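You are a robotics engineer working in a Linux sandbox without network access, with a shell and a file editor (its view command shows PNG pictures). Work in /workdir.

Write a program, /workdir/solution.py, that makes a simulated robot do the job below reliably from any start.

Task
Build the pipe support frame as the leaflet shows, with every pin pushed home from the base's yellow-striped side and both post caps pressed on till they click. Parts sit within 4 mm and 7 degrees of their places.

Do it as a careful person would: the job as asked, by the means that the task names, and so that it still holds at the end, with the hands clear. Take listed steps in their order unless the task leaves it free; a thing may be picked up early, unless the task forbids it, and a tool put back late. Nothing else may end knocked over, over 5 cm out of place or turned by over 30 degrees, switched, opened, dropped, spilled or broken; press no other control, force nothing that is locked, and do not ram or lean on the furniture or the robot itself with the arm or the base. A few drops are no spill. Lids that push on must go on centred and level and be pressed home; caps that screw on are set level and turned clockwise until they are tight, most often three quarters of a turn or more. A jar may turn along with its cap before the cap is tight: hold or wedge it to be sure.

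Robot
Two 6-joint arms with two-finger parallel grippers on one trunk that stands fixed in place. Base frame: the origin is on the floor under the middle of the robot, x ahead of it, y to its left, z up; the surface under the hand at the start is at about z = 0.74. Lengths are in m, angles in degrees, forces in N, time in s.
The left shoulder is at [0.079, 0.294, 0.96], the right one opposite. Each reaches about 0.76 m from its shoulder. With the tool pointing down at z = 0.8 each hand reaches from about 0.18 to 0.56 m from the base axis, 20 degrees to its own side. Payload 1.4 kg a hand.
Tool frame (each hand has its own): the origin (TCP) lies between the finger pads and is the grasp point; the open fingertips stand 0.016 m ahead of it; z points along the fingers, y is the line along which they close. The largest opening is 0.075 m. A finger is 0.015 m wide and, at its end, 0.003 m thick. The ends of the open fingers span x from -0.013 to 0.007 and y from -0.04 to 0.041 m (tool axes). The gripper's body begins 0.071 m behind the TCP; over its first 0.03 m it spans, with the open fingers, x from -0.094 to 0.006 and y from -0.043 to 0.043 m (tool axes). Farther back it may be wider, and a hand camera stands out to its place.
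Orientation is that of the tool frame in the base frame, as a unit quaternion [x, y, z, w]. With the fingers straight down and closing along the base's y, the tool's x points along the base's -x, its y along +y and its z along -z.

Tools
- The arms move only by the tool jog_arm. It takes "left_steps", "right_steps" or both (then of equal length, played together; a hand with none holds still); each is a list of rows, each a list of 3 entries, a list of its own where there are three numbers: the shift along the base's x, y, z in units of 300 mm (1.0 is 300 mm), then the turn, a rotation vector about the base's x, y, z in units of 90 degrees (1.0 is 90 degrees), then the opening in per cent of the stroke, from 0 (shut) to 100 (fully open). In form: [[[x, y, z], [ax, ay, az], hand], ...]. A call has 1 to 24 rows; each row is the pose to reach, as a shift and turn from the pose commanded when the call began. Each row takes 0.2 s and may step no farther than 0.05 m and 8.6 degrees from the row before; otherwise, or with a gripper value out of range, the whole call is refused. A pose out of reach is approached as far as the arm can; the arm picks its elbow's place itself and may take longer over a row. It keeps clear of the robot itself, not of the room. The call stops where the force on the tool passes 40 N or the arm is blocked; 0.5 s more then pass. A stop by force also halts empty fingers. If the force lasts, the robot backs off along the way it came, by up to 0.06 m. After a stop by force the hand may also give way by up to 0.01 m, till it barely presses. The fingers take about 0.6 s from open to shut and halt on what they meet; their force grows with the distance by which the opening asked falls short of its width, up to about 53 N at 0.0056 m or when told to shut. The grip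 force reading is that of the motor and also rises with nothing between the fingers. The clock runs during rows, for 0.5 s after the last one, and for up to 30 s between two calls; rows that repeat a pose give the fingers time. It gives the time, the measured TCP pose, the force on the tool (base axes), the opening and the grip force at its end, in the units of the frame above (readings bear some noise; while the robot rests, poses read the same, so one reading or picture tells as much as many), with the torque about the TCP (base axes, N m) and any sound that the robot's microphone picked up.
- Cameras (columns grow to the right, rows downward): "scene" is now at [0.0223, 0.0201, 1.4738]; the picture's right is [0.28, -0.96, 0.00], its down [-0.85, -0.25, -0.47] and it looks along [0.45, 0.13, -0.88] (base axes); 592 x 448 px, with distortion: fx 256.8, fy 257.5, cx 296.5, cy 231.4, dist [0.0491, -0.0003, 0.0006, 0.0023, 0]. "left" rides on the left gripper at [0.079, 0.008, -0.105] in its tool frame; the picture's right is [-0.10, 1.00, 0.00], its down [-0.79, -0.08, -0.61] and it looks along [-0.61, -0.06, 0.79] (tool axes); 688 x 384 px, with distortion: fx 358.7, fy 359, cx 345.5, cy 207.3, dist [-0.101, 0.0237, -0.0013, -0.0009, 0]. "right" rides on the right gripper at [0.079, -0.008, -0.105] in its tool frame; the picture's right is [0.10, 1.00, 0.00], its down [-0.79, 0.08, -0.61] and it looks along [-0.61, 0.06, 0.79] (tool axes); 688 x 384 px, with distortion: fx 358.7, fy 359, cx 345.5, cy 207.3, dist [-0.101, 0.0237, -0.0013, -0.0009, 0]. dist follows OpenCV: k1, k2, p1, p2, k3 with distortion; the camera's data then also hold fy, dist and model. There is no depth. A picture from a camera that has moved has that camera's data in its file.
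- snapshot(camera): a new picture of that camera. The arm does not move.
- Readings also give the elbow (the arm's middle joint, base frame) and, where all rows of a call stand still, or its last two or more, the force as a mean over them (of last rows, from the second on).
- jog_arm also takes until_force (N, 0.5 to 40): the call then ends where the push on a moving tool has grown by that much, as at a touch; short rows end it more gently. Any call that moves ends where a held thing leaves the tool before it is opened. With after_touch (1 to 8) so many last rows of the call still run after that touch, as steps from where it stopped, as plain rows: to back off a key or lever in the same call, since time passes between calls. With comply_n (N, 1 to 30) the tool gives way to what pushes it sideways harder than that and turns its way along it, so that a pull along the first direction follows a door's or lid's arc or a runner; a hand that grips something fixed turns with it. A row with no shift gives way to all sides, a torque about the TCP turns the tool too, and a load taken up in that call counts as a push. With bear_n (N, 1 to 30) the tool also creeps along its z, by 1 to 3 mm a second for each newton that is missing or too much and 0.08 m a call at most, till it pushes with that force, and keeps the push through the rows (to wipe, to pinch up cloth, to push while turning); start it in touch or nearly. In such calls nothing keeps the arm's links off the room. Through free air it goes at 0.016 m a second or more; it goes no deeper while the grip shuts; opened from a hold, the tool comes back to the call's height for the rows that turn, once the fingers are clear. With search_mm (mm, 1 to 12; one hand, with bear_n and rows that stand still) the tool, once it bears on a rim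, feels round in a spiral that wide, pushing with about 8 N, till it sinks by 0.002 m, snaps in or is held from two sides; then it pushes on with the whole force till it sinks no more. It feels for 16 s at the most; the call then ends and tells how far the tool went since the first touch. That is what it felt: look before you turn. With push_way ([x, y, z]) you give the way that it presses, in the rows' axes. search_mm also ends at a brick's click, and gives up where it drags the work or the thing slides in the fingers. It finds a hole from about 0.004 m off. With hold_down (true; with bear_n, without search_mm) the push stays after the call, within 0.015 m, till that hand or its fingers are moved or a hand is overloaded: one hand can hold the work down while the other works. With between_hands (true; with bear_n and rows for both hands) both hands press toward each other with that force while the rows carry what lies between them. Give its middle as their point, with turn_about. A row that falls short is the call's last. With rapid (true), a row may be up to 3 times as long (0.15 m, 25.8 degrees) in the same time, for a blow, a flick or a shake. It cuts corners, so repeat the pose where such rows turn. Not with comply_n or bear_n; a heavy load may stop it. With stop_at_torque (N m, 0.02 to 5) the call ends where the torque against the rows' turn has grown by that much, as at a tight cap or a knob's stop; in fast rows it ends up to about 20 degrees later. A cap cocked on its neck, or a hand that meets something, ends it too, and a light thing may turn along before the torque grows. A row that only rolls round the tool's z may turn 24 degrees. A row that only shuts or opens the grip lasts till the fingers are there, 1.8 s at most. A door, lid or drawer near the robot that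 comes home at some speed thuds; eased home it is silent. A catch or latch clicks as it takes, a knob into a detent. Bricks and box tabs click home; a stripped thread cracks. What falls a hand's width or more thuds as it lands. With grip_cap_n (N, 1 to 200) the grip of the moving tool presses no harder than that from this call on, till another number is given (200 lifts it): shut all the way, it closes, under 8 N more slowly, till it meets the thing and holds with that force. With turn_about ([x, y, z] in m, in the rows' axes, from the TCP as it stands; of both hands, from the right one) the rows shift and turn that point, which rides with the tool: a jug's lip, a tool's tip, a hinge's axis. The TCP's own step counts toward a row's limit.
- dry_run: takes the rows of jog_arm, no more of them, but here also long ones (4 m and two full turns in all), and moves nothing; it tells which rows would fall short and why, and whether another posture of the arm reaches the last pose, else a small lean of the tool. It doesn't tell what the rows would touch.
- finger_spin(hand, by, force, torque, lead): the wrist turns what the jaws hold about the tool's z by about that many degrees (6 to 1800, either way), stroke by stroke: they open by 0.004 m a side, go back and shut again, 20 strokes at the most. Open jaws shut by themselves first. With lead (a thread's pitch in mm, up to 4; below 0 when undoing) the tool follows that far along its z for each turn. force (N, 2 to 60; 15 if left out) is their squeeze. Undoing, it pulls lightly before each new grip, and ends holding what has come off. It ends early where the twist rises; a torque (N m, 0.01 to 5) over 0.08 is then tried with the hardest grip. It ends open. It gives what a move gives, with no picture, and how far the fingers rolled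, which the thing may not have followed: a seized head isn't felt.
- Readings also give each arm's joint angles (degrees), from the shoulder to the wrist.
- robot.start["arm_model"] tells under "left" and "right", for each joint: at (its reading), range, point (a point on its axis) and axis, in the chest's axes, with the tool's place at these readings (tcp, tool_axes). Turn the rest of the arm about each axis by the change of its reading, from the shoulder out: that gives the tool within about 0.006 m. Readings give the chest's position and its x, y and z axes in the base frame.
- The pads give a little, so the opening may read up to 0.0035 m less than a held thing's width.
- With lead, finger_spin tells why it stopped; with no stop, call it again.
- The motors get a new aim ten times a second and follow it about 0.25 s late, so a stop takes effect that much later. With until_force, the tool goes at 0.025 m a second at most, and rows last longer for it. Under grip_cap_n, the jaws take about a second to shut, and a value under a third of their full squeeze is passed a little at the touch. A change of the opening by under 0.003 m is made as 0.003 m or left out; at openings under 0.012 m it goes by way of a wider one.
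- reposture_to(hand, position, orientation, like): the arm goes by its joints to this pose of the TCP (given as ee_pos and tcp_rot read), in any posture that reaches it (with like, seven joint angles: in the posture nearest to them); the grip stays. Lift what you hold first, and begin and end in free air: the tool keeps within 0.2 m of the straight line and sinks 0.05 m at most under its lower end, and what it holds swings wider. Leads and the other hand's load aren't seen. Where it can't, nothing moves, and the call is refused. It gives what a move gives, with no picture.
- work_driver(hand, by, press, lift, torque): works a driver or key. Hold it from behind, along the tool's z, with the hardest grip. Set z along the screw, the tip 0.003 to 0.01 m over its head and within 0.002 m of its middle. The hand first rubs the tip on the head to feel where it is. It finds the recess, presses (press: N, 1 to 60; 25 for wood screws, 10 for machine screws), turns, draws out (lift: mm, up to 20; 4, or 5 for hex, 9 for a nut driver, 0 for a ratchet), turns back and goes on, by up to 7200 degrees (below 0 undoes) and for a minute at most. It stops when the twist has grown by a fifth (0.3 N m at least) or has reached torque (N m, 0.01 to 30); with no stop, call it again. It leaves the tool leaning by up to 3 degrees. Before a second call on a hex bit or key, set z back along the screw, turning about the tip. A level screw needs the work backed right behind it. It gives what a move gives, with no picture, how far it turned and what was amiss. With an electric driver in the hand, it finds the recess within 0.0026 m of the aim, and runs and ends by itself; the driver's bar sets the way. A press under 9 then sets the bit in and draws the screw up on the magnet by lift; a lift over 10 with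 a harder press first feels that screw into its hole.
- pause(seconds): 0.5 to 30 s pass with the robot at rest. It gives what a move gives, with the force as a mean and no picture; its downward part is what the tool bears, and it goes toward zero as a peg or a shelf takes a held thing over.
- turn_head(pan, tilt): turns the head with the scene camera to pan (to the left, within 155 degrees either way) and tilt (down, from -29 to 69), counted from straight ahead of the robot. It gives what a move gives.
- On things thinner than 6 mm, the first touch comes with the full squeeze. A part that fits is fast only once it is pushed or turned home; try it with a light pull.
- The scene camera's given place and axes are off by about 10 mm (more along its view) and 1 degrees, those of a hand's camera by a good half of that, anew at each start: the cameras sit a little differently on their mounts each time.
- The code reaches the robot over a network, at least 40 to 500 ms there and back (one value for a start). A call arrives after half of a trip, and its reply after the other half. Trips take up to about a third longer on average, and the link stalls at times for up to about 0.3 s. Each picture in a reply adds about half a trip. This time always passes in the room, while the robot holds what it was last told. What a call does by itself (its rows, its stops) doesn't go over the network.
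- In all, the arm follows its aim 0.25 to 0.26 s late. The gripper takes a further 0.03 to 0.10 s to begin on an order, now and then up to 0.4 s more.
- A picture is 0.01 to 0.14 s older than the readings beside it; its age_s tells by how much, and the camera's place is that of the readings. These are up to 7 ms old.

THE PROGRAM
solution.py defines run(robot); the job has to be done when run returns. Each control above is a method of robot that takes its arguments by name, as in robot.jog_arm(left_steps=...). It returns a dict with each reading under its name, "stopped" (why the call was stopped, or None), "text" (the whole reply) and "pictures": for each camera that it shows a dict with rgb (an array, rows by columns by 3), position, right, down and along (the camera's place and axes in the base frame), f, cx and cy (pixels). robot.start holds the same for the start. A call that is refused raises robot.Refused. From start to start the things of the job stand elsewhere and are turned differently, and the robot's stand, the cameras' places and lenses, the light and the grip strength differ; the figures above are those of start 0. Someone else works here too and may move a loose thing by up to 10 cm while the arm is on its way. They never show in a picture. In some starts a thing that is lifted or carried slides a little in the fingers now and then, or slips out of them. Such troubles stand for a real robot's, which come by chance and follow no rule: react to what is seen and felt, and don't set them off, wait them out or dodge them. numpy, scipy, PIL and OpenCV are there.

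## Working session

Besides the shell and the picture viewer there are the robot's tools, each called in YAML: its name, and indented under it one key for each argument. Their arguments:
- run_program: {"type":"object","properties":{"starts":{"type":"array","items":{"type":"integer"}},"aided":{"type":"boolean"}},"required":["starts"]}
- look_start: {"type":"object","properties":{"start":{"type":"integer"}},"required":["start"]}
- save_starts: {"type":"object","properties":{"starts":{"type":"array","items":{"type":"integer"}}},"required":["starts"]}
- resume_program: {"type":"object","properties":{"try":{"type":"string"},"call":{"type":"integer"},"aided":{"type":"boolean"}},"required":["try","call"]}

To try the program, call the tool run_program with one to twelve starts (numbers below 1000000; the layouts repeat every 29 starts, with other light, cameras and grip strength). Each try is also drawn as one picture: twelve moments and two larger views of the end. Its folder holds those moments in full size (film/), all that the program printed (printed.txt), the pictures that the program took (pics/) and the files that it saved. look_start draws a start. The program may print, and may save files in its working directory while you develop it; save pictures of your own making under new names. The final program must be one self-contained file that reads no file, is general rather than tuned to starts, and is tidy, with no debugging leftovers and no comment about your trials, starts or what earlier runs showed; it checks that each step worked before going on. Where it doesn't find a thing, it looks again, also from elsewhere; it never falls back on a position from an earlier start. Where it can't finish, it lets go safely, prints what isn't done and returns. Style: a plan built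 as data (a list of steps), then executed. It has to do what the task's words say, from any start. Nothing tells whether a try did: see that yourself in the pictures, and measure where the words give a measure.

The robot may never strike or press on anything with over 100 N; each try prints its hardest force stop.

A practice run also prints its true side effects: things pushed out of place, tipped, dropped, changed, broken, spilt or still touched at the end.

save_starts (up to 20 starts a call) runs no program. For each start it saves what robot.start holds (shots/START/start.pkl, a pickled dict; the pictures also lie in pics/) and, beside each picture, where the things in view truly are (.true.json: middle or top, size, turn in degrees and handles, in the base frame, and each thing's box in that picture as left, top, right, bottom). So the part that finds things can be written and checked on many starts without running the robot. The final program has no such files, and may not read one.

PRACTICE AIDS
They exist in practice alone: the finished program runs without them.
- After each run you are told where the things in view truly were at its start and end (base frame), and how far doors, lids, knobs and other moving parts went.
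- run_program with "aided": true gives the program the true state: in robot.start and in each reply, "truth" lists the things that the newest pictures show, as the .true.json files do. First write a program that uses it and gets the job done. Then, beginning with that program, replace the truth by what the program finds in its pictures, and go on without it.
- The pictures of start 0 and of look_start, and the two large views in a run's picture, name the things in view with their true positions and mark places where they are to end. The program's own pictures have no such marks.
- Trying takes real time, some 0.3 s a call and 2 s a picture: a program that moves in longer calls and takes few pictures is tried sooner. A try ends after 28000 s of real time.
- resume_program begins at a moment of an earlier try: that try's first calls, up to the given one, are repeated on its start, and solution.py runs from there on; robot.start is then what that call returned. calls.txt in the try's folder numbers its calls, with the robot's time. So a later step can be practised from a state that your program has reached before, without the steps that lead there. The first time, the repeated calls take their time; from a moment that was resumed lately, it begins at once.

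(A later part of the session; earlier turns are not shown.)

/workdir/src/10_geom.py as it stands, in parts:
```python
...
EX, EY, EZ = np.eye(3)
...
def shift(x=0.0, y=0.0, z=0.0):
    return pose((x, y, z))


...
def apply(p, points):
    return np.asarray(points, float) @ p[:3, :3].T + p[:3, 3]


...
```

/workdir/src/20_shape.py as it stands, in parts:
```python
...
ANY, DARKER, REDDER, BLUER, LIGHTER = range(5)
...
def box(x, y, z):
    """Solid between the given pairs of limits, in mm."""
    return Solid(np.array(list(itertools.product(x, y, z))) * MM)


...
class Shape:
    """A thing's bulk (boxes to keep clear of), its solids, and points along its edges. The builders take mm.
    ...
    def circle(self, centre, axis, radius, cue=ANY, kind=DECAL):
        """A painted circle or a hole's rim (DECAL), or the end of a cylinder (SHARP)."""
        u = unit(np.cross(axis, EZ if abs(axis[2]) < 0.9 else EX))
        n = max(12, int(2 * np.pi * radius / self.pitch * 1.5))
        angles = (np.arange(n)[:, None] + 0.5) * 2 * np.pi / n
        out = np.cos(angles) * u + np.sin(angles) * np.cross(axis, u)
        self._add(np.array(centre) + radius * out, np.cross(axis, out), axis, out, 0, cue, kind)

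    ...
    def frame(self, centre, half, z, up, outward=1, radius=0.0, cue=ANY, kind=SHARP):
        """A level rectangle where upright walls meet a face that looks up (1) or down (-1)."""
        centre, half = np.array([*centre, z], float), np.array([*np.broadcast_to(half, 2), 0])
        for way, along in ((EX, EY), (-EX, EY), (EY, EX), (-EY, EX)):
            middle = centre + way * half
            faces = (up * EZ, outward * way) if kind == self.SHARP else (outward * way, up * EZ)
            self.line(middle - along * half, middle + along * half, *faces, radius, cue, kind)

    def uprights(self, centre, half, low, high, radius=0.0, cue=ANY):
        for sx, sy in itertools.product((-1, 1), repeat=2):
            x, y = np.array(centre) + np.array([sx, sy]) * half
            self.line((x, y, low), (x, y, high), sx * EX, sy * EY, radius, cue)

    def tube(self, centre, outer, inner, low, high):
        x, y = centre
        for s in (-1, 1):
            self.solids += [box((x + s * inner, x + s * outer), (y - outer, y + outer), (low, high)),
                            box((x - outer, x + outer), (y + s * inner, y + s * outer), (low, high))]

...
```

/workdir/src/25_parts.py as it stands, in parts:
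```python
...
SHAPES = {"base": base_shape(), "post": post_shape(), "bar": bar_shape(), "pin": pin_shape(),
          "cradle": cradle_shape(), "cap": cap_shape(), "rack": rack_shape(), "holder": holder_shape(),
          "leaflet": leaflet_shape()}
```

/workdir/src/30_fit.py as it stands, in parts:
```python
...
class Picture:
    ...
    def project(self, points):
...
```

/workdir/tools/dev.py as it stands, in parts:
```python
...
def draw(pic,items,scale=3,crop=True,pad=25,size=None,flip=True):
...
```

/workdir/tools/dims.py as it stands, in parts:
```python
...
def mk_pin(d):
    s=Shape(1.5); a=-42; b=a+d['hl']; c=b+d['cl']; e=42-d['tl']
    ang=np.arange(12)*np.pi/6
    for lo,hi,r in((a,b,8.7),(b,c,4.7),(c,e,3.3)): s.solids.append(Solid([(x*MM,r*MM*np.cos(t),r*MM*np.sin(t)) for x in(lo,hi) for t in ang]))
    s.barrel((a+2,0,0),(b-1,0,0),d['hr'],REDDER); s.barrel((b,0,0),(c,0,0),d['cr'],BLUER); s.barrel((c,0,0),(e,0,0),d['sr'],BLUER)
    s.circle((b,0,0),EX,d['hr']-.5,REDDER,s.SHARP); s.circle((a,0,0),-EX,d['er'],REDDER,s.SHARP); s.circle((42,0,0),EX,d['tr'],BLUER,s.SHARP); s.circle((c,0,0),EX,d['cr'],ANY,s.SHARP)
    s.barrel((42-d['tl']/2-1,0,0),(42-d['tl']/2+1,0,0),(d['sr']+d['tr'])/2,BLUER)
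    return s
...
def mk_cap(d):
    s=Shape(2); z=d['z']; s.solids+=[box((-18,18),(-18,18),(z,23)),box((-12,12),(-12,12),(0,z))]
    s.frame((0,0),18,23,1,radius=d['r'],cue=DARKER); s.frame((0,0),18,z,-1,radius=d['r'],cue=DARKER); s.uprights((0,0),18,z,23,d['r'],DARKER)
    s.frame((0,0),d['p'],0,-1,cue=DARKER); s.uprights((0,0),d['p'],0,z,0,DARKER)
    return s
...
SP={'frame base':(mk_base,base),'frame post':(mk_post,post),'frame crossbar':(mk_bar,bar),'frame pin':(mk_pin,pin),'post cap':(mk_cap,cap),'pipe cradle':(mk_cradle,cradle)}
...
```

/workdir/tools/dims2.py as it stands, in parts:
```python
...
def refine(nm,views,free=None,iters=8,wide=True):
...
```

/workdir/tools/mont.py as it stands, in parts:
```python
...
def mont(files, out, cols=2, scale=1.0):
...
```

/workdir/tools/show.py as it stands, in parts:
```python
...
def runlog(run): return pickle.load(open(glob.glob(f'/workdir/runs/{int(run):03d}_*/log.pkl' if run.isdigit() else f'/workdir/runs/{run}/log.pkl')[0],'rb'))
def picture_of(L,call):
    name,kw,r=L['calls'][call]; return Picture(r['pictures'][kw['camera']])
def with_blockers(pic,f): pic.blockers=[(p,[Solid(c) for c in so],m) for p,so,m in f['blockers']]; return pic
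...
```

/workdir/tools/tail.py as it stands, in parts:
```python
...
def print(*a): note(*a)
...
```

View /workdir/runs/010_start13/film.png

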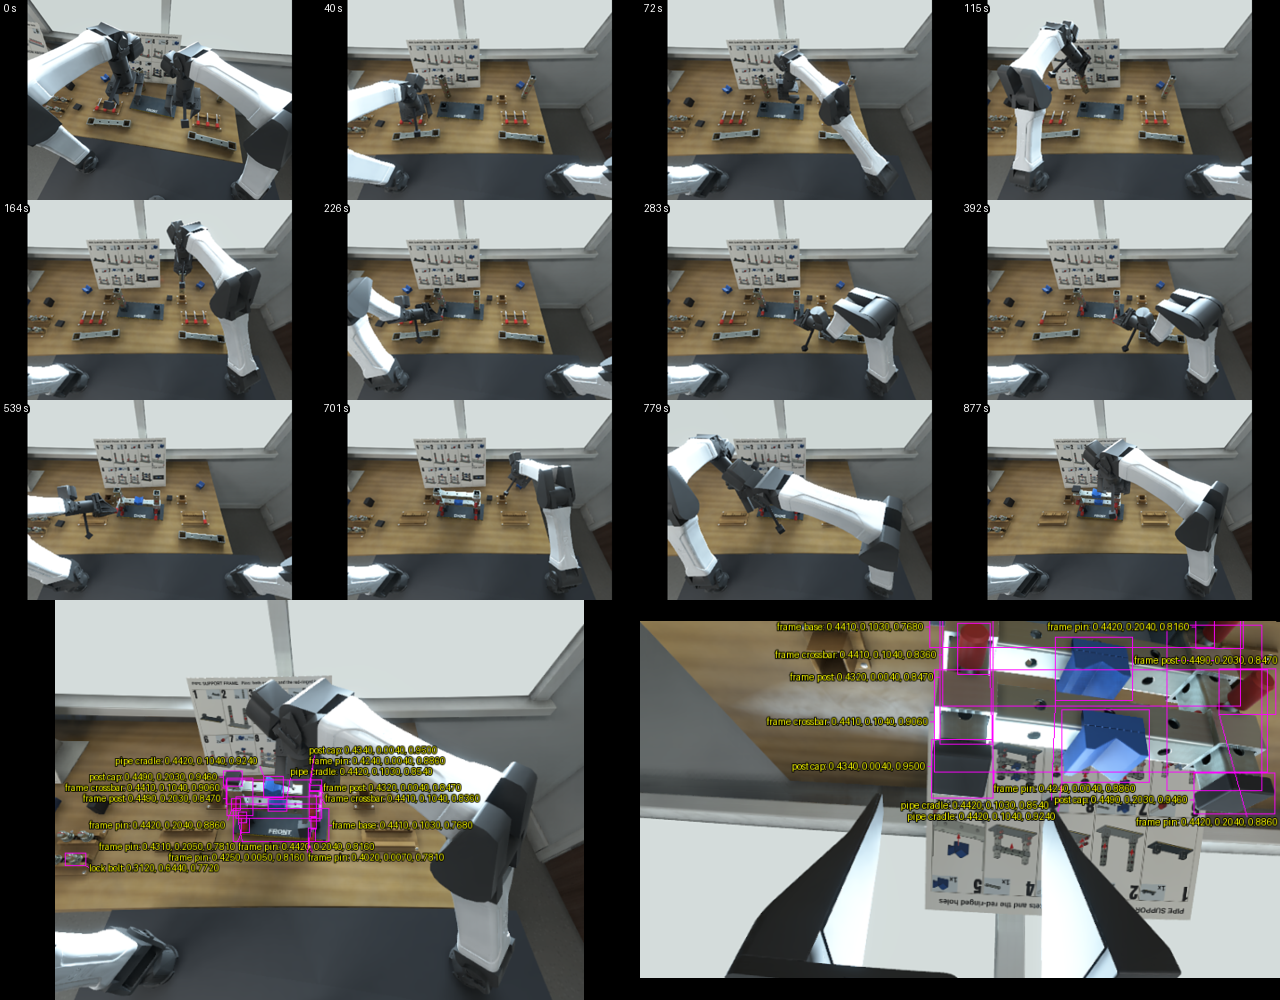

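```bash
cd /workdir && export OMP_NUM_THREADS=1 OPENBLAS_NUM_THREADS=1 && python tools/show.py 10 3 132:pin 135:pin '142:pin!' '147:pin!' 169:pin 147:base 650:cap 655:cap 658:cap && sed -n '/==== pin at 30 mm in the right/,/==== pin at 65 mm in the left/p' runs/010_start13/notes.txt | cut -c1-170
```

```text
[169] mount ======== pin at 30 mm in the right post
[169] take right pin cost 2.1 hold 9 [-36.   0.   5.] lean 30 twin 0 cant 0 way 0
[169] travel left [0.16, 0.5, 1.0]
[171] travel right [0.323, -0.169, 0.816]
[173]    fit right pin   n164 sup 0.74 sur 3.2 [-2.2 -0.2  0.8  0.   0.1  0.4]
[176]    fit right pin   n161 sup 0.73 sur 4.6 [-1.8 -0.8  0.7 -0.   0.1 -0.1]
[182]    fit right pin held  n57 sup 0.58 sur 2.2 [-2.6 -0.6  1.4 -0.2 -0.1 -0.2]
[182]    fit right pin held wide n63 sup 0.57 sur 0.7 [-3.3 -0.6  1.6 -0.2  0.1 -0. ]
[182] travel right [0.32, 0.006, 0.787]
[183] !! ["right hand out of reach, approached as far as the arm can: row 5 (row 5: the arm would meet the robot's body; short by 0.007 m and 1.0 degrees)"]
[184] !! ["right hand out of reach, approached as far as the arm can: row 5 (row 5: the arm would meet the robot's body; short by 0.004 m and 3.0 degrees)"]
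[185]    fit right base   n263 sup 0.74 sur 10.8 [-1.8  0.4  0.8 -0.3  0.1  0.6]
[185]    fit right pin held  n57 sup 0.60 sur 0.3 [-0.1  0.  -0.1  0.   0.3 -0. ]
[185]    fit right pin held wide n57 sup 0.59 sur 0.0 [-0.4 -0.  -0.  -0.   0.4 -0. ]
[187]    fit right base   n245 sup 0.81 sur 11.1 [-0.9  3.7 -0.8  0.   0.1  0. ]
[187]    fit right pin held  n56 sup 0.59 sur 0.3 [-0.1  0.1 -0.   0.   0.1  0.1]
[187]    fit right pin held wide n54 sup 0.63 sur 1.0 [ 0.7  0.7 -1.7  0.   2.   0.9]
[187]   doubt 0.6
[194]   short 50.5 lag 3.8 side [0.  0.2 1.3] F [-9.2, -1.2, -1.3] []
[195]   short 48.0 lag 6.1 side [-0.  -0.1  1.9] F [-9.1, 1.0, 5.8] []
[196]   short 45.5 lag 8.3 side [0.  0.1 1.8] F [-11.3, -1.3, 2.5] []
[197]   short 43.0 lag 10.1 side [-0.1 -1.   2.4] F [-12.1, -2.4, 2.5] []
[200]    fit right base   n253 sup 0.79 sur 16.4 [ 0.7  3.7  1.2  0.3 -0.  -0.2]
[200]    fit right pin held  n57 sup 0.62 sur 2.2 [ 0.2  0.3 -0.1  0.  -0.2  0.3]
[200]    fit right pin held wide n65 sup 0.59 sur 0.8 [ 0.5  0.7  0.2  0.1 -0.8  0.9]
[207]    fit right base   n267 sup 0.66 sur 6.3 [-1.1 -0.5 -0.5  0.1  0.2  0.1]
[207]    fit right pin held  n56 sup 0.61 sur 5.5 [ 0.5  0.3 -1.   0.   1.1  0.2]
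[207]    fit right pin held wide n53 sup 0.67 sur 0.3 [ 1.   0.5 -1.4  0.1  1.3  0.4]
[207]   doubt 0.49
[210]   short 50.5 lag 1.0 side [-0.  -0.4 -0.2] F [-4.5, -3.6, 3.0] []
[211]   short 48.0 lag 0.6 side [ 0.   0.3 -0.1] F [-3.9, -2.9, 3.6] []
[212]   short 45.5 lag -1.0 side [0. 0. 0.] F [-3.7, -2.2, 1.9] []
[213]   short 43.0 lag -0.5 side [0.  0.3 0.1] F [-3.3, -2.0, 1.6] []
[214]   short 40.5 lag -0.1 side [ 0.   0.3 -0.5] F [-1.5, -1.0, -2.3] []
[215]   short 30.4 lag -0.0 side [ 0.1  0.7 -0.6] F [-3.1, -3.1, 0.9] []
[216]   short 20.2 lag 3.7 side [0.1 0.8 0.7] F [-7.6, -6.9, 5.0] []
[217]   short 10.1 lag 12.8 side [0.  0.2 2. ] F [-13.9, -13.9, 11.3] []
[220] travel right [0.395, -0.066, 0.849]
[223]    fit right base   n280 sup 0.64 sur 1.9 [ 1.6 -1.3  0.5  0.1  0.  -0.1]
[223]    fit right post   n228 sup 0.84 sur 2.3 [ 0.2  0.6 -0.1 -0.   0.  -0.3]
[223]    fit right post   n176 sup 0.78 sur 2.3 [ 0.6  0.6  0.2  0.1 -0.   0. ]
[223]    fit right pin   n88 sup 0.73 sur 4.7 [ 0.7 -0.3 -0.5 -0.  -0.6  0.6]
[223]    fit right pin   n92 sup 0.23 sur 6.3 [-5.5  0.7 -0.3  0.  -2.2 -0.1]
[223] pin at 30 mm in the right post off [0. 0. 0.] [ 0. -0.  0.]
[223] mount ======== pin at 65 mm in the left post
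```

View /workdir/view/a.png

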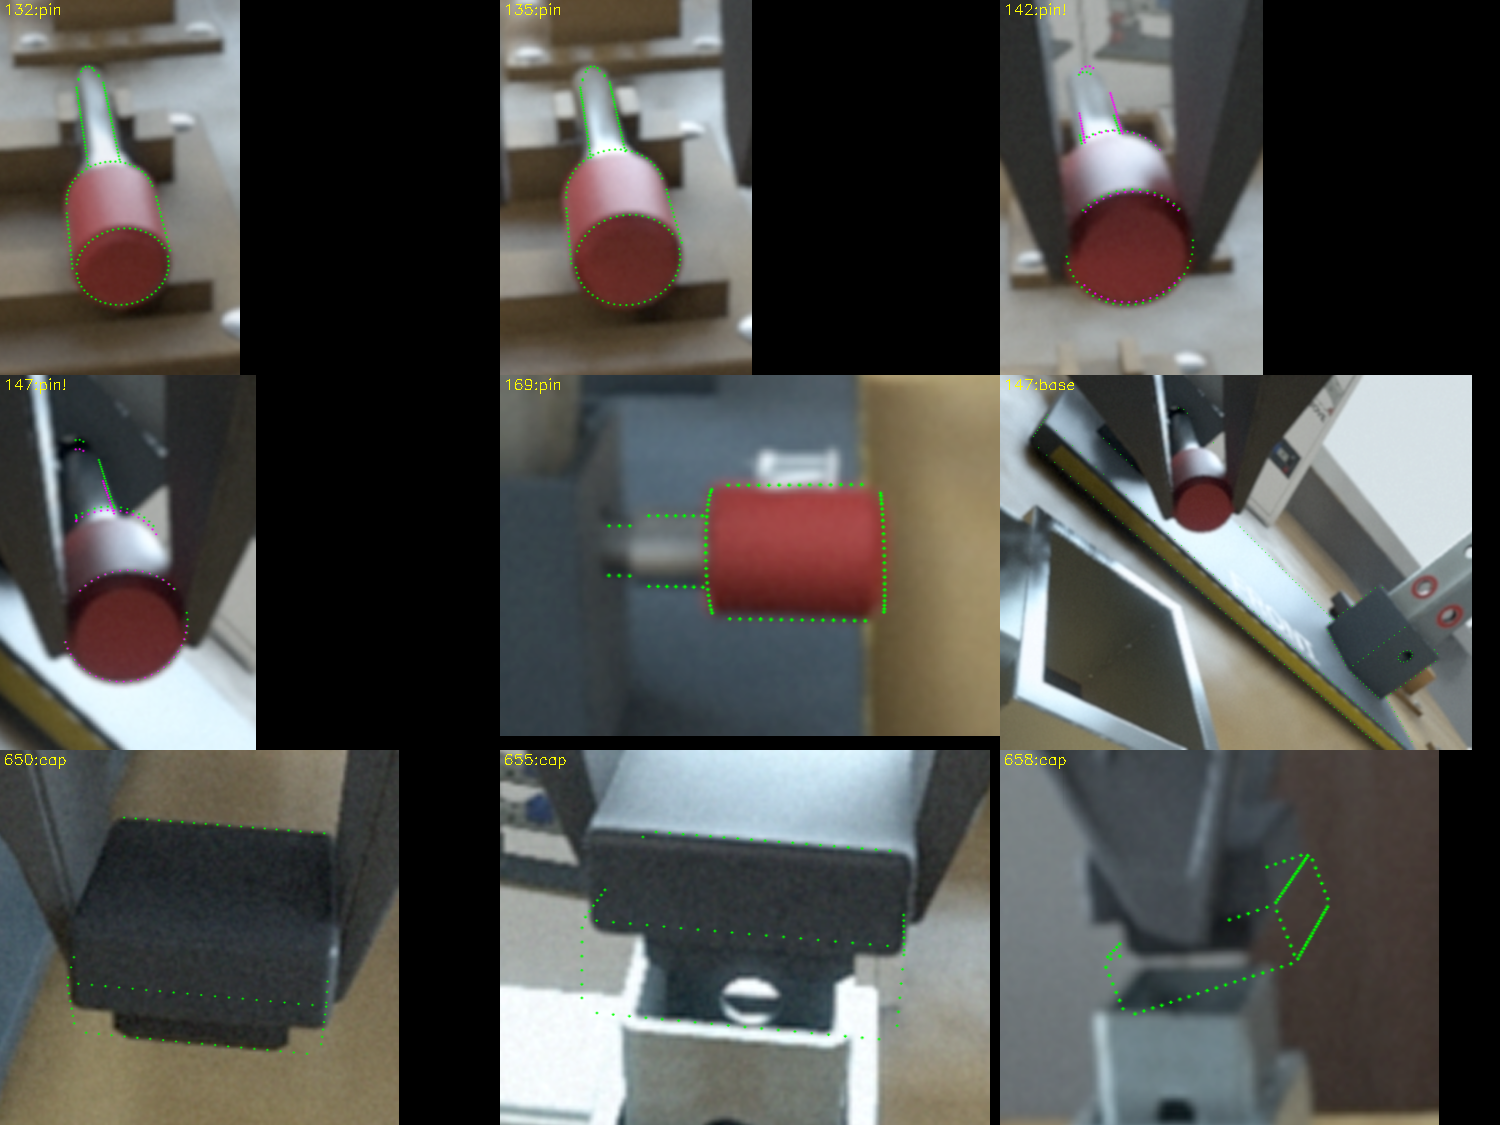

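```bash
cd /workdir && export OMP_NUM_THREADS=1 OPENBLAS_NUM_THREADS=1 && cat tools/dims.py tools/dims2.py | cut -c1-220; python - <<'E'
import sys; sys.path.insert(0,'tools')
from show import *
L=runlog('10')
seen={}
for i,(n,k,r) in enumerate(L['calls']):
    for t in r.get('truth',[]):
        if t['name'] not in seen: seen[t['name']]=t; print(i,t)
print(L['calls'][-2][2].keys()); print(L['calls'][-2][2]['text'])
E
```

```text
from dev import *
def mk_base(d):
    s=Shape(4); t=d['t']
    s.solids.append(box((-140,140),(-55,55),(0,t)))
    s.frame((0,0),(140,55),t,1,radius=d['r'],cue=BLUER); s.frame((0,0),(140,55),0,-1,radius=d['r'])
    for x in (-d['x'],d['x']):
        o=d['o']; s.tube((x,0),o,d['i'],t,d['c']); s.tube((x,0),o,o-1,t,57)
        s.frame((x,0),o,d['top'],1); s.uprights((x,0),o,t,57); s.frame((x,0),o,t,1)
        s.frame((x,0),d['i'],d['c'],1,-1)
        for sg in (-1,1): s.circle((x,sg*o,d['hz']),sg*EY,d['hr'])
    return s
base=dict(t=8,r=1,x=100,o=19.5,i=16,c=53,top=57,hz=38,hr=4.5)
def mk_post(d):
    s=Shape(3); s.tube((0,0),15,13,4,190)
    s.uprights((0,0),d['w'],d['f'],190,radius=d['r']); s.frame((0,0),15,190,1); s.frame((0,0),d['i'],190,1,-1)
    s.frame((0,0),15,d['f'],1,cue=DARKER,kind=s.DECAL); s.frame((0,0),d['fb'],0,-1,cue=DARKER)
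    for w in (EX,-EX,EY,-EY):
        for k in range(5):
            c=w*15+EZ*(d['z0']+k*d['dz']); s.circle(c,w,d['hr'])
            if k in(1,3): s.circle(c,w,d['rr'],REDDER)
    return s
post=dict(w=15,f=5,r=1.5,i=13,fb=13.5,z0=30,dz=35,hr=4.5,rr=8)
def mk_bar(d):
    s=Shape(4); o=d['o']; w=d['w']; e=d['x']-o
    s.solids.append(box((-e,e),(-w,w),(0,30)))
    for x in(-d['x'],d['x']):
        s.tube((x,0),o,d['i'],0,30); s.frame((x,0),o,30,1); s.frame((x,0),d['i'],30,1,-1); s.uprights((x,0),o,0,30); s.frame((x,0),o,0,-1)
    for sg in(-1,1):
        s.line((-e,sg*w,d['h']),(e,sg*w,d['h']),EZ,sg*EY,d['r']); s.line((-e,sg*w,0),(e,sg*w,0),-EZ,sg*EY,d['r'])
    for x in(-d['dx'],0,d['dx']):
        s.circle((x,0,d['h']),EZ,d['hr'],DARKER)
        for sg in(-1,1): s.circle((x,sg*w,15),sg*EY,d['hr'])
    return s
bar=dict(o=20,i=16.5,x=100,w=15,h=30,r=1.5,dx=50,hr=4.5)
def mk_pin(d):
    s=Shape(1.5); a=-42; b=a+d['hl']; c=b+d['cl']; e=42-d['tl']
    ang=np.arange(12)*np.pi/6
    for lo,hi,r in((a,b,8.7),(b,c,4.7),(c,e,3.3)): s.solids.append(Solid([(x*MM,r*MM*np.cos(t),r*MM*np.sin(t)) for x in(lo,hi) for t in ang]))
    s.barrel((a+2,0,0),(b-1,0,0),d['hr'],REDDER); s.barrel((b,0,0),(c,0,0),d['cr'],BLUER); s.barrel((c,0,0),(e,0,0),d['sr'],BLUER)
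    s.circle((b,0,0),EX,d['hr']-.5,REDDER,s.SHARP); s.circle((a,0,0),-EX,d['er'],REDDER,s.SHARP); s.circle((42,0,0),EX,d['tr'],BLUER,s.SHARP); s.circle((c,0,0),EX,d['cr'],ANY,s.SHARP)
    s.barrel((42-d['tl']/2-1,0,0),(42-d['tl']/2+1,0,0),(d['sr']+d['tr'])/2,BLUER)
    return s
pin=dict(hl=24,cl=10,tl=6,hr=9,cr=5,sr=3.6,er=7.5,tr=1.5)
def mk_cap(d):
    s=Shape(2); z=d['z']; s.solids+=[box((-18,18),(-18,18),(z,23)),box((-12,12),(-12,12),(0,z))]
    s.frame((0,0),18,23,1,radius=d['r'],cue=DARKER); s.frame((0,0),18,z,-1,radius=d['r'],cue=DARKER); s.uprights((0,0),18,z,23,d['r'],DARKER)
    s.frame((0,0),d['p'],0,-1,cue=DARKER); s.uprights((0,0),d['p'],0,z,0,DARKER)
    return s
cap=dict(z=11,r=1.5,p=12)
def mk_cradle(d):
    s=Shape(2); X,Y,z,v,f,i=22,d['Y'],d['z'],d['v'],d['f'],d['i']
    for a in(-1,1):
        s.solids+=[Solid([np.array([a*x,y,h])*MM for y in(-Y,Y) for x,h in((0,z),(X,z),(X,30),(f,30),(0,v))]),box((-X,X),(a*i,a*Y),(0,z))]
        sl=unit([-a*(30-v),0,f])
        s.line((a*X,-Y,30),(a*X,Y,30),EZ,a*EX,0,BLUER); s.line((a*f,-Y,30),(a*f,Y,30),EZ,sl,0,BLUER); s.line((a*X,-i,z),(a*X,i,z),-EZ,a*EX,0,BLUER)
        s.line((-X,a*Y,0),(X,a*Y,0),-EZ,a*EY,0,BLUER)
        for b in(-1,1):
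            s.line((0,b*Y,v),(a*f,b*Y,30),sl,b*EY,0,BLUER); s.line((a*f,b*Y,30),(a*X,b*Y,30),EZ,b*EY,0,BLUER); s.line((a*X,b*i,0),(a*X,b*i,z),a*EX,-b*EY,0,BLUER)
    s.uprights((0,0),np.array([X,Y]),0,30,0,BLUER)
    return s
cradle=dict(Y=19.5,z=10,v=18,f=17,i=16.5)
SP={'frame base':(mk_base,base),'frame post':(mk_post,post),'frame crossbar':(mk_bar,bar),'frame pin':(mk_pin,pin),'post cap':(mk_cap,cap),'pipe cradle':(mk_cradle,cradle)}
TAG={'base':'frame base','sock':'frame base','pin':'frame pin','bar':'frame crossbar','cap':'post cap','cradle':'pipe cradle','post':'frame post'}
if __name__=='__main__':
  P=lg.pics(5); ims=[]
  for i,(tag,c,p,last,tr) in enumerate(P):
    if tag not in TAG or tag not in sys.argv[1:]: continue
    pic=Picture(p); nm=TAG[tag]; sh=SP[nm][0](SP[nm][1])
    ts=[t for t in tr if t['name']==nm]; t=min(ts,key=lambda t:np.linalg.norm(pic.project(apply(inverse(pic.given),t['centre']))-[345,150]))
    W=tpose(t)
    if tag=='pin': W=W@spin(EZ,90)
    prior=inverse(pic.given)@W; A=adjoint(inverse(prior)@inverse(pic.given)@kin.pose(last,c)@shift(z=-.166)); cov=A@spread(4,2.5)@A.T+spread(1,1)
    f=fit(pic,sh,prior,cov,5)
    true=W@inverse(f.place)
    print(i,tag,round(f.support,2),f.points,round(f.surprise,1),mmdeg(step_between(pic.given,true)),kin.q6(last,c))
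    ims.append(draw(pic,[(sh,f.place)],size=(640,420)))
  mont(ims,'/workdir/view/a.png',3,1)
from dims import *
def refine(nm,views,free=None,iters=8,wide=True):
    mk,d=SP[nm]; d=dict(d); keys=free or list(d)
    places=[v[1] for v in views]
    for it in range(iters):
        sh=mk(d); alt=[mk({**d,k:d[k]+1e-4}) for k in keys]
        n=len(keys)+6*len(views); H=np.zeros((n,n)); g=np.zeros(n); width=max(0.8,2.5-0.4*it) if wide else 0.8
        for vi,(pic,_,*rest) in enumerate(views):
            o=Outline(pic,sh,places[vi]); found,merit=o.candidates(6)
            J=np.zeros((len(o.at),n)); J[:,len(keys)+6*vi:len(keys)+6*vi+6]=o.jacobian()
            for k,a in enumerate(alt):
                o2=Outline(pic,a,places[vi])
                if len(o2.at)==len(o.at): J[:,k]=np.clip(((o2.pixels-o.pixels)*o.normal).sum(1)/1e-4,-20,20)
            m=merit*np.exp(-.5*(found/width)**2); s=m/(m.sum(1,keepdims=True)+.15); w=o.trust
            H+=(J.T*(w*s.sum(1)))@J; g+=J.T@(w*(s*np.where(s>0,found,0)).sum(1))
        H+=np.diag(np.r_[np.ones(len(keys))*1.0,np.tile([1e4]*3+[1e2]*3,len(views))])
        x=np.linalg.solve(H,g)
        for k,key in enumerate(keys): d[key]+=x[k]
        places=[nudge(p,x[len(keys)+6*i:len(keys)+6*i+6]) for i,p in enumerate(places)]
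    sd=np.sqrt(np.diag(np.linalg.inv(H)))
    print(nm,{k:f'{d[k]:.2f}±{sd[i]:.2f}' for i,k in enumerate(keys)})
    return d,places
if __name__=='__main__':
  P=lg.pics(5); V={}
  for i,(tag,c,p,last,tr) in enumerate(P):
    if tag not in TAG: continue
    pic=Picture(p); nm=TAG[tag]; sh=SP[nm][0](SP[nm][1])
    G=nudge(pic.given,np.r_[np.array([0,4,11])*MM,np.array([.7,2.7,-1])*DEG])
    ts=[t for t in tr if t['name']==nm]; t=min(ts,key=lambda t:np.linalg.norm(pic.project(apply(inverse(G),t['centre']))-[345,150]))
    W=tpose(t)
    if tag=='pin': W=W@spin(EZ,90)
    prior=inverse(G)@W; A=adjoint(inverse(prior)@inverse(G)@kin.pose(last,c)@shift(z=-.166)); cov=A@spread(3,1.)@A.T+spread(1,1)
    f=fit(pic,sh,prior,cov,5); V.setdefault(nm,[]).append((pic,f.place))
  ims=[]
  for nm in V:
    d,pl=refine(nm,V[nm],iters=14)
    if nm in('frame pin','post cap','pipe cradle'):
        ims+=[draw(v[0],[(SP[nm][0](d),p)],size=(480,360),scale=4,pad=12) for v,p in zip(V[nm],pl)]
  mont(ims,'/workdir/view/a.png',4,1)
0 {'name': 'frame base', 'centre': [0.44, 0.103, 0.768], 'size': [0.28, 0.11, 0.057], 'yaw': -94.0, 'tilt': 0, 'foot_top_z': [0.74, 0.797]}
0 {'name': 'frame post', 'centre': [0.55, 0.198, 0.835], 'size': [0.03, 0.03, 0.19], 'yaw': -130.0, 'tilt': 0, 'foot_top_z': [0.74, 0.93]}
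0 {'name': 'frame pin', 'centre': [0.388, 0.432, 0.763], 'size': [0.018, 0.018, 0.084], 'yaw': -90.0, 'tilt': 90, 'foot_top_z': [0.754, 0.772]}
0 {'name': 'frame crossbar', 'centre': [0.281, 0.329, 0.755], 'size': [0.24, 0.04, 0.03], 'yaw': -85.0, 'tilt': 0, 'foot_top_z': [0.74, 0.77]}
0 {'name': 'pipe cradle', 'centre': [0.595, 0.472, 0.755], 'size': [0.044, 0.039, 0.03], 'yaw': 144.0, 'tilt': 0, 'foot_top_z': [0.74, 0.77]}
0 {'name': 'post cap', 'centre': [0.352, 0.554, 0.751], 'size': [0.036, 0.036, 0.023], 'yaw': 169.0, 'tilt': 0, 'foot_top_z': [0.74, 0.763]}
1 {'name': 'lock bolt', 'centre': [0.312, 0.644, 0.772], 'size': [0.028, 0.028, 0.045], 'yaw': -90.0, 'tilt': 0, 'foot_top_z': [0.75, 0.795]}
7 {'name': 'leaflet', 'centre': [0.713, 0.198, 0.873], 'size': [0.42, 0.193, 0.265], 'yaw': -87.0, 'tilt': 0, 'foot_top_z': [0.74, 1.005]}
364 {'name': 'rail plug', 'centre': [0.49, 0.667, 0.762], 'size': [0.045, 0.045, 0.027], 'yaw': -90.0, 'tilt': 90, 'foot_top_z': [0.74, 0.785]}
dict_keys(['stopped', 'text', 'time_s', 'left_ee_pos', 'left_tcp_rot', 'left_wrist_force', 'left_ft_torque', 'left_width', 'left_gripper_force', 'left_joint angles', 'left_elbow', 'right_ee_pos', 'right_tcp_rot', 'right_wrist_force', 'right_ft_torque', 'right_width', 'right_gripper_force', 'right_joint angles', 'right_elbow', "right joints allow a turn about the tool's z of", 'chest position', 'chest axes', 'head pan, tilt', 'truth', 'pictures'])
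time_s: 876.9
left_ee_pos: [0.1534, 0.4995, 1.0009]
left_tcp_rot: [-0.462, 0.882, 0.068, 0.069]
left_wrist_force: [1.0, 0.4, 0.0]
left_ft_torque: [0.06, -0.02, 0.01]
left_width: 0.075
left_gripper_force: 0.2
left_joint angles: [-62.0, -11.6, 0.0, 109.4, 71.3, 92.0, -6.9]
left_elbow: [0.0441, 0.271, 1.2191]
right_ee_pos: [0.3743, 0.0196, 1.022]
right_tcp_rot: [0.042, 0.964, 0.021, 0.264]
right_wrist_force: [4.3, 5.8, 2.4]
right_ft_torque: [-0.03, 0.0, 0.05]
right_width: 0.075
right_gripper_force: 0.1
right_joint angles: [49.4, 26.6, 0.0, 63.4, 68.1, 112.0, 50.1]
right_elbow: [0.15, -0.1951, 1.196]
right joints allow a turn about the tool's z of: [60.0, -170.0]
chest position: [-0.0001, -0.0001, 0.96]
chest axes: [[1.0, 0.0, 0.0], [0.0, 1.0, 0.0], [0.0, 0.0, 1.0]]
head pan, tilt: [0.1, 58.1]
```

```bash
cd /workdir && export OMP_NUM_THREADS=1 OPENBLAS_NUM_THREADS=1 && sed -n '/==== cap on the left/,$p' runs/010_start13/notes.txt | grep -v "base\|post  \|bar  \|cradle\|pin  " | cut -c1-150; cat > tools/crop.py <<'E'
"crop.py RUN cols call:kind ... : enlarged crops about a thing, no overlay"
from show import *
L=runlog(sys.argv[1]); ims=[]; cols=int(sys.argv[2]); W=1500//cols
for a in sys.argv[3:]:
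    call,_,kind=a.partition(':'); call=int(call)-1; pic=picture_of(L,call)
    f=max([f for f in L['fits'] if f['call']==call and f['kind']==kind],key=lambda f:f['support']+f['held'])
    px=pic.project(apply(f['prior'],SHAPES[kind].skin)); lo=np.maximum(px.min(0)-15,0).astype(int); hi=(px.max(0)+15).astype(int)
    im=pic.rgb[lo[1]:hi[1],lo[0]:hi[0],::-1]; s=min(W/im.shape[1],W*.75/im.shape[0]); im=cv2.resize(im,None,fx=s,fy=s,interpolation=cv2.INTER_CUBIC)
    im=(255*(im/255.)**0.6).astype(np.uint8)[::-1,::-1].copy(); cv2.putText(im,a,(3,14),0,.5,(0,255,255)); ims.append(im)
mont(ims,'/workdir/view/a.png',cols,1)
E
```

```text
[588] mount ======== cap on the left post
[588] take left cap cost 1.0 hold 4 [ 0.  0. 18.] lean 20 twin 2 cant 0 way 0
[588] travel right [0.16, -0.5, 1.0]
[590] travel left [0.371, 0.554, 0.811]
[592]    fit left cap   n72 sup 0.80 sur 8.4 [ 3.2  0.6 -1.3  0.1  0.  -0.5]
[592]    fit left cap  wide n72 sup 0.81 sur 2.3 [ 3.2  0.6 -1.4  0.   0.1 -0.5]
[595]    fit left cap   n72 sup 0.75 sur 0.8 [ 0.   0.3 -0.5  0.   0.  -0. ]
[603]    fit left cap held  n62 sup 0.89 sur 3.0 [ 0.5 -0.2  0.4  0.   3.1 -0.1]
[603]    fit left cap held wide n61 sup 0.92 sur 0.3 [ 0.4 -0.   0.3  0.2  3.5 -0.1]
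[603] travel left [0.449, 0.203, 0.978]
[607]    fit left cap held  n63 sup 0.66 sur 27.5 [-0.7  1.4  2.7  0.  -1.1 -0. ]
[607]    fit left cap held wide n64 sup 0.74 sur 6.1 [-0.7  1.6  3.3  0.2 -2.  -0.1]
[610]    fit left cap held  n63 sup 0.76 sur 4.4 [ 0.4  0.6  0.2  0.1 -1.2 -0. ]
[610]    fit left cap held wide n63 sup 0.78 sur 0.8 [ 0.8  0.6  0.2  0.2 -2.9 -0.1]
[610]   doubt 0.79
[610] travel right [0.319, 0.13, 1.042]
[613]    fit right cap held  n58 sup 0.65 sur 3.9 [-0.7  0.1 -1.2  0.7 -0.1  0.3]
[613]   doubt 0.55
[613] travel right [0.34, 0.1, 1.041]
[615]    fit right cap held  n63 sup 0.38 sur 4.0 [ 0.4  0.1  1.1  0.1 -0.1  0.1]
[615]   doubt 0.55
[615] travel right [0.331, 0.11, 1.041]
[617]    fit right cap held  n61 sup 0.39 sur 0.6 [-0.  -0.1  0.2 -0.2 -0.3  0.1]
[620]   short 11.5 lag -0.9 side [-0.3  0.1  0. ] F [-5.2, -1.0, -0.9] []
[621]   short 9.0 lag 0.7 side [-0.1  0.4  0. ] F [5.2, 0.1, 1.5] []
[622]   short 6.5 lag 1.2 side [0.5 0.8 0. ] F [-1.2, 0.4, 0.7] []
[623]   short 4.0 lag 0.7 side [1.2 0.9 0. ] F [2.2, -0.2, 0.0] []
[624]   short 1.5 lag 1.5 side [1.2 0.4 0. ] F [1.1, -0.2, 0.5] []
[625]   short 0.0 lag 2.4 side [1.3 1.5 0. ] F [3.2, 0.8, 4.2] []
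[626]   short -2.0 lag 4.3 side [1.6 2.5 0. ] F [4.1, 1.1, 6.3] []
[627]   short -4.0 lag 5.7 side [1.9 3.9 0. ] F [5.4, 1.4, 7.9] []
[628]   short -6.0 lag 7.3 side [1.4 3.8 0. ] F [2.3, 2.2, 9.1] []
[629]   short -8.0 lag 8.9 side [1.5 4.3 0. ] F [2.9, 3.2, 12.4] []
[630]   short -10.0 lag 10.6 side [2.  4.4 0. ] F [2.7, 3.9, 14.9] []
[631] travel right [0.16, -0.5, 1.0]
[635] travel left [0.408, 0.221, 1.029]
[637]    fit left cap   n126 sup 0.72 sur 2.8 [ 1.   0.3  1.3 -0.5 -1.8 -1.7]
[637] cap on the left post off [ 0.7 -0.3  1.8] [-0.3 -1.8 -1.4]
[637] mount ======== cap on the right post
[637] take right cap cost 1.8 hold 8 [ 0.  0. 18.] lean 20 twin 2 cant 0 way 0
[637] travel left [0.16, 0.5, 1.0]
[638] travel right [0.527, -0.097, 0.81]
[641]    fit right cap   n102 sup 0.74 sur 1.8 [ 0.   0.8 -0.9 -0.  -0.1 -0.1]
[641]    fit right cap  wide n102 sup 0.74 sur 1.0 [ 0.2  0.8 -0.8 -0.  -0.1 -0.1]
[644]    fit right cap   n102 sup 0.74 sur 9.9 [-1.1 -1.8 -0.1 -0.   0.1  0.1]
[650]    fit right cap held  n70 sup 0.62 sur 7.3 [ 4.3  0.7 -0.9 -0.4 -3.7 -0.5]
[650]    fit right cap held wide n72 sup 0.69 sur 5.2 [  7.9   0.4  -2.9  -0.5 -15.8  -1. ]
[650] travel right [0.428, 0.002, 0.978]
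[653]    fit right cap held  n70 sup 0.33 sur 1.2 [-0.6 -0.3  0.1 -0.   0.1  0.2]
[653]    fit right cap held wide n91 sup 0.51 sur 12.9 [ -8.3   1.9 -14.9   0.9   9.2   1.6]
[653] load not seen
[655]    fit right cap held  n71 sup 0.36 sur 5.3 [-0.7 -0.3 -1.6  0.2  0.3  0.1]
[655]    fit right cap held wide n79 sup 0.63 sur 8.5 [-12.8  -0.6 -10.2  -0.3  18.5  -0.5]
[655]   doubt 0.59
[655] travel left [0.394, 0.164, 1.027]
[658]    fit left cap held  n89 sup 0.12 sur 0.3 [ 0.4  0.3 -0.2  0.1 -0.1  0.2]
[658]   doubt 0.61
[658] travel left [0.386, 0.163, 1.027]
[660]    fit left cap held  n88 sup 0.11 sur 3.2 [ 1.4  0.5 -0.9 -0.  -0.2  0.2]
[660]   doubt 0.61
[660] travel left [0.373, 0.159, 1.027]
[662]    fit left cap held  n84 sup 0.11 sur 9.3 [-3.1 -0.7  0.2 -0.5  0.4 -0.5]
[669]   short 11.5 lag 0.9 side [ 0.4 -0.1 -0. ] F [-3.9, -4.7, -2.2] []
[670]   short 9.0 lag 2.3 side [-0.  -0.7 -0. ] F [-0.3, -0.3, 1.5] []
[671]   short 6.5 lag 0.5 side [ 0.4 -0.5 -0. ] F [-5.4, -6.0, -3.6] []
[672]   short 4.0 lag 1.2 side [-0.  -0.9 -0. ] F [5.1, 5.1, 1.7] []
[673]   short 1.5 lag 1.0 side [ 0.1 -0.9 -0. ] F [2.5, 2.3, 0.2] []
[674]   short 0.0 lag 1.5 side [-0.6 -0.3 -0. ] F [-3.1, -3.3, -0.9] []
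[675]   short -2.0 lag 1.4 side [-0.5 -0.7 -0. ] F [1.8, 1.2, 1.6] []
[676]   short -4.0 lag 1.3 side [-0.  -0.2 -0. ] F [2.4, 2.8, 0.6] []
[677]   short -6.0 lag 2.0 side [-1.  -0.1 -0. ] F [0.3, 0.6, 0.2] []
[678]   short -8.0 lag 1.5 side [-0.5 -0.  -0. ] F [3.5, 3.5, 2.8] []
[679]   short -10.0 lag 2.9 side [-1.6  0.1 -0. ] F [3.9, 5.1, 4.7] []
[680]   short -12.0 lag 4.4 side [-2.5  0.7  0. ] F [3.0, 3.4, 5.9] []
[681]   short -14.0 lag 5.7 side [-3.   0.5  0. ] F [-0.6, -0.2, 5.0] []
[682]   short -16.0 lag 7.4 side [-3.6  0.9  0. ] F [0.6, 2.4, 9.2] []
[683]   short -18.0 lag 9.0 side [-4.5  0.9  0. ] F [-0.3, 3.6, 10.1] []
[684] travel left [0.16, 0.5, 1.0]
[687] travel right [0.378, 0.009, 1.016]
[689]    fit right cap   n126 sup 0.57 sur 1.4 [-0.5 -0.3  0.1  0.1  0.4 -0. ]
[689]    fit right cap   n102 sup 0.65 sur 8.4 [-0.3  1.1  2.7  4.2 -0.5  2.5]
[689] cap on the right post off [0.1 0.3 3. ] [ 4.5 -0.6  1.8]
```

```bash
cd /workdir && export OMP_NUM_THREADS=1 OPENBLAS_NUM_THREADS=1 && python tools/crop.py 10 4 592:cap 603:cap 607:cap 610:cap 613:cap 615:cap 637:cap 641:cap 644:cap 658:cap 660:cap 689:cap
```

```text
(no output)
```

View /workdir/view/a.png

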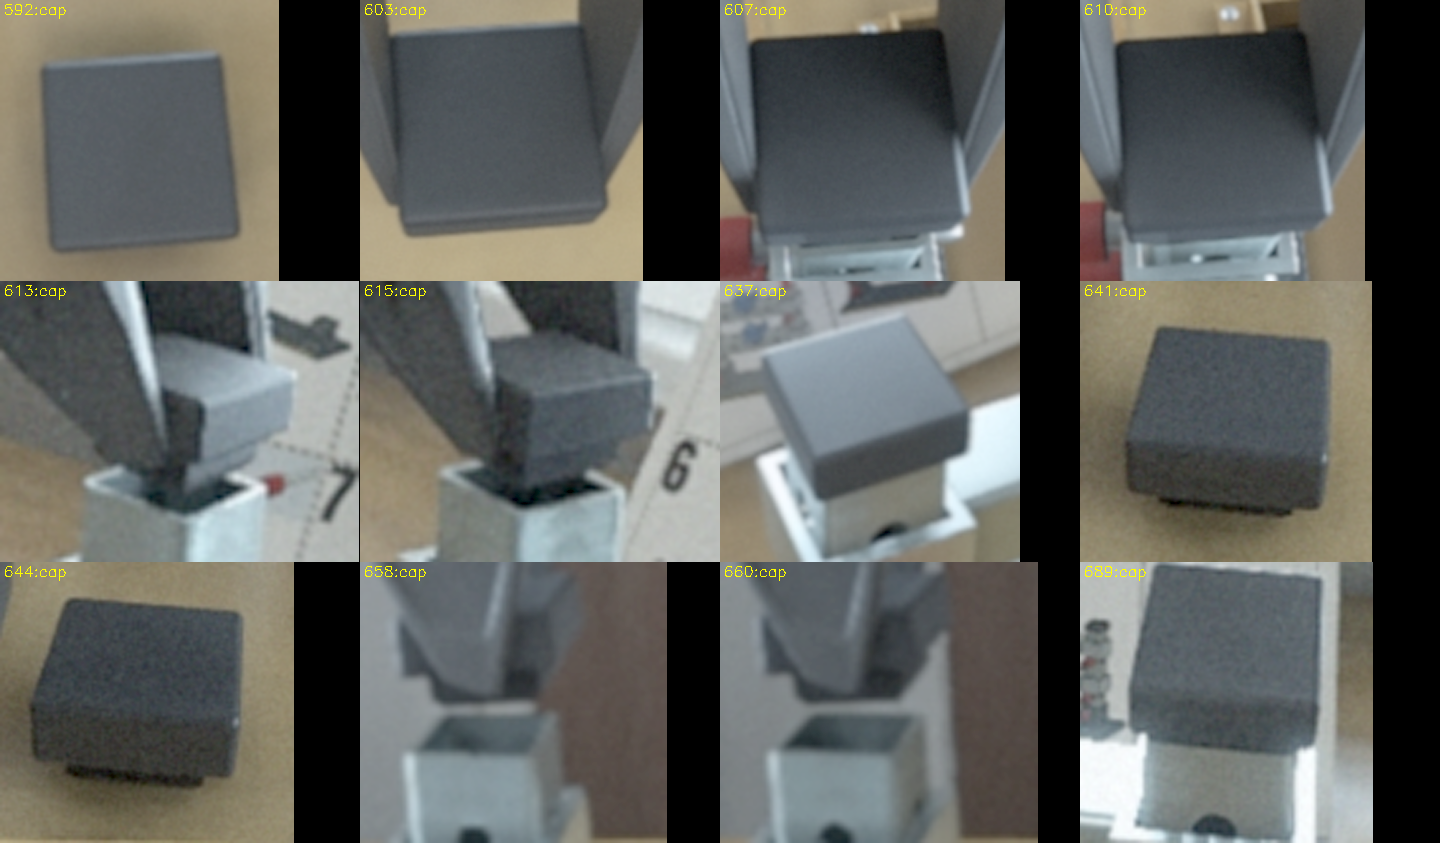

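```bash
cd /workdir && export OMP_NUM_THREADS=1 OPENBLAS_NUM_THREADS=1 && cat > tools/dims3.py <<'E'
from show import *
import dims2, dims
from dims2 import refine, SP
def mk_base(d):
    s=Shape(4); t=d['t']; X,Y=d['X'],d['Y']
    s.solids.append(box((-140,140),(-55,55),(0,12)))
    s.frame((0,0),(X,Y),t,1,radius=d['r'],cue=BLUER); s.frame((0,0),(X,Y),d['b'],-1,radius=d['r'])
    for x in (-d['x'],d['x']):
        o=d['o']; s.tube((x,0),19.5,16,12,54); s.tube((x,0),19.5,18.5,12,57)
        s.frame((x,0),o,57,1); s.uprights((x,0),o,12,57); s.frame((x,0),o,t,1)
        s.frame((x,0),d['i'],d['c'],1,-1)
        for sg in (-1,1): s.circle((x,sg*o,d['hz']),sg*EY,d['hr'])
    return s
SP['base']=(mk_base,dict(t=12,r=1,b=0,x=100,o=19.5,i=16,c=54,hz=42,hr=4.5,X=140,Y=55))
SP['cap']=(dims.mk_cap,dict(z=9,r=1.5,p=12))
SP['pin']=SP['frame pin']
L=runlog('10')
def views(kind,ok):
    V=[]
    for f in L['fits']:
        if f['kind']==kind and f['eye'] and ok(f): V.append((with_blockers(picture_of(L,f['call']),f),f['place'],f['call']+1))
    return V
if sys.argv[1]=='base':
    V=views('base',lambda f:f['points']>200 and f['support']>.6)[::3]; print(len(V))
    V=[(p,pl@shift(z=-.002),c) for p,pl,c in V]
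    d,pl=refine('base',V,iters=12)
    ims=[draw(v[0],[(mk_base(d),p)],size=(750,480),scale=3,pad=12) for v,p in list(zip(V,pl))[2::4][:4]]; mont(ims,'/workdir/view/a.png',2,1)
if sys.argv[1]=='cap':
    V=views('cap',lambda f:f['call']+1 in(613,615,637,641,644,650,603,689) and not f['wide'])
    V=[(p,[f for f in L['fits'] if f['call']==c-1 and f['kind']=='cap'][0]['prior'] if c==650 else pl,c) for p,pl,c in V]
    d,pl=refine('cap',V,iters=14)
    ims=[draw(v[0],[(dims.mk_cap(d),p)],size=(360,300),scale=4,pad=12) for v,p in zip(V,pl)]; mont(ims,'/workdir/view/a.png',4,1)
if sys.argv[1]=='pin':
    V=views('pin',lambda f:f['support']>.6 and not f['held'] and f['points']>85); print(len(V))
    d,pl=refine('pin',V[::2],iters=12)
    ims=[draw(v[0],[(dims.mk_pin(d),p)],size=(300,260),scale=5,pad=12) for v,p in list(zip(V[::2],pl))[::3][:15]]; mont(ims,'/workdir/view/a.png',5,1)
E
python tools/dims3.py base; cp view/a.png view/b.png; python tools/dims3.py cap;  cp view/a.png view/c.png; python tools/dims3.py pin
```

```text
10
base {'t': '11.51±0.28', 'r': '-2.17±0.57', 'b': '3.87±0.30', 'x': '100.98±0.47', 'o': '19.36±0.10', 'i': '16.10±0.14', 'c': '54.48±0.16', 'hz': '42.12±0.18', 'hr': '4.58±0.11', 'X': '140.80±0.64', 'Y': '54.57±0.29'}
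cap {'z': '6.83±0.27', 'r': '2.66±0.49', 'p': '10.68±0.16'}
62
pin {'hl': '21.84±0.14', 'cl': '11.37±0.14', 'tl': '6.00±1.00', 'hr': '8.24±0.06', 'cr': '4.51±0.08', 'sr': '3.09±0.04', 'er': '7.47±0.08', 'tr': '2.57±0.21'}
```

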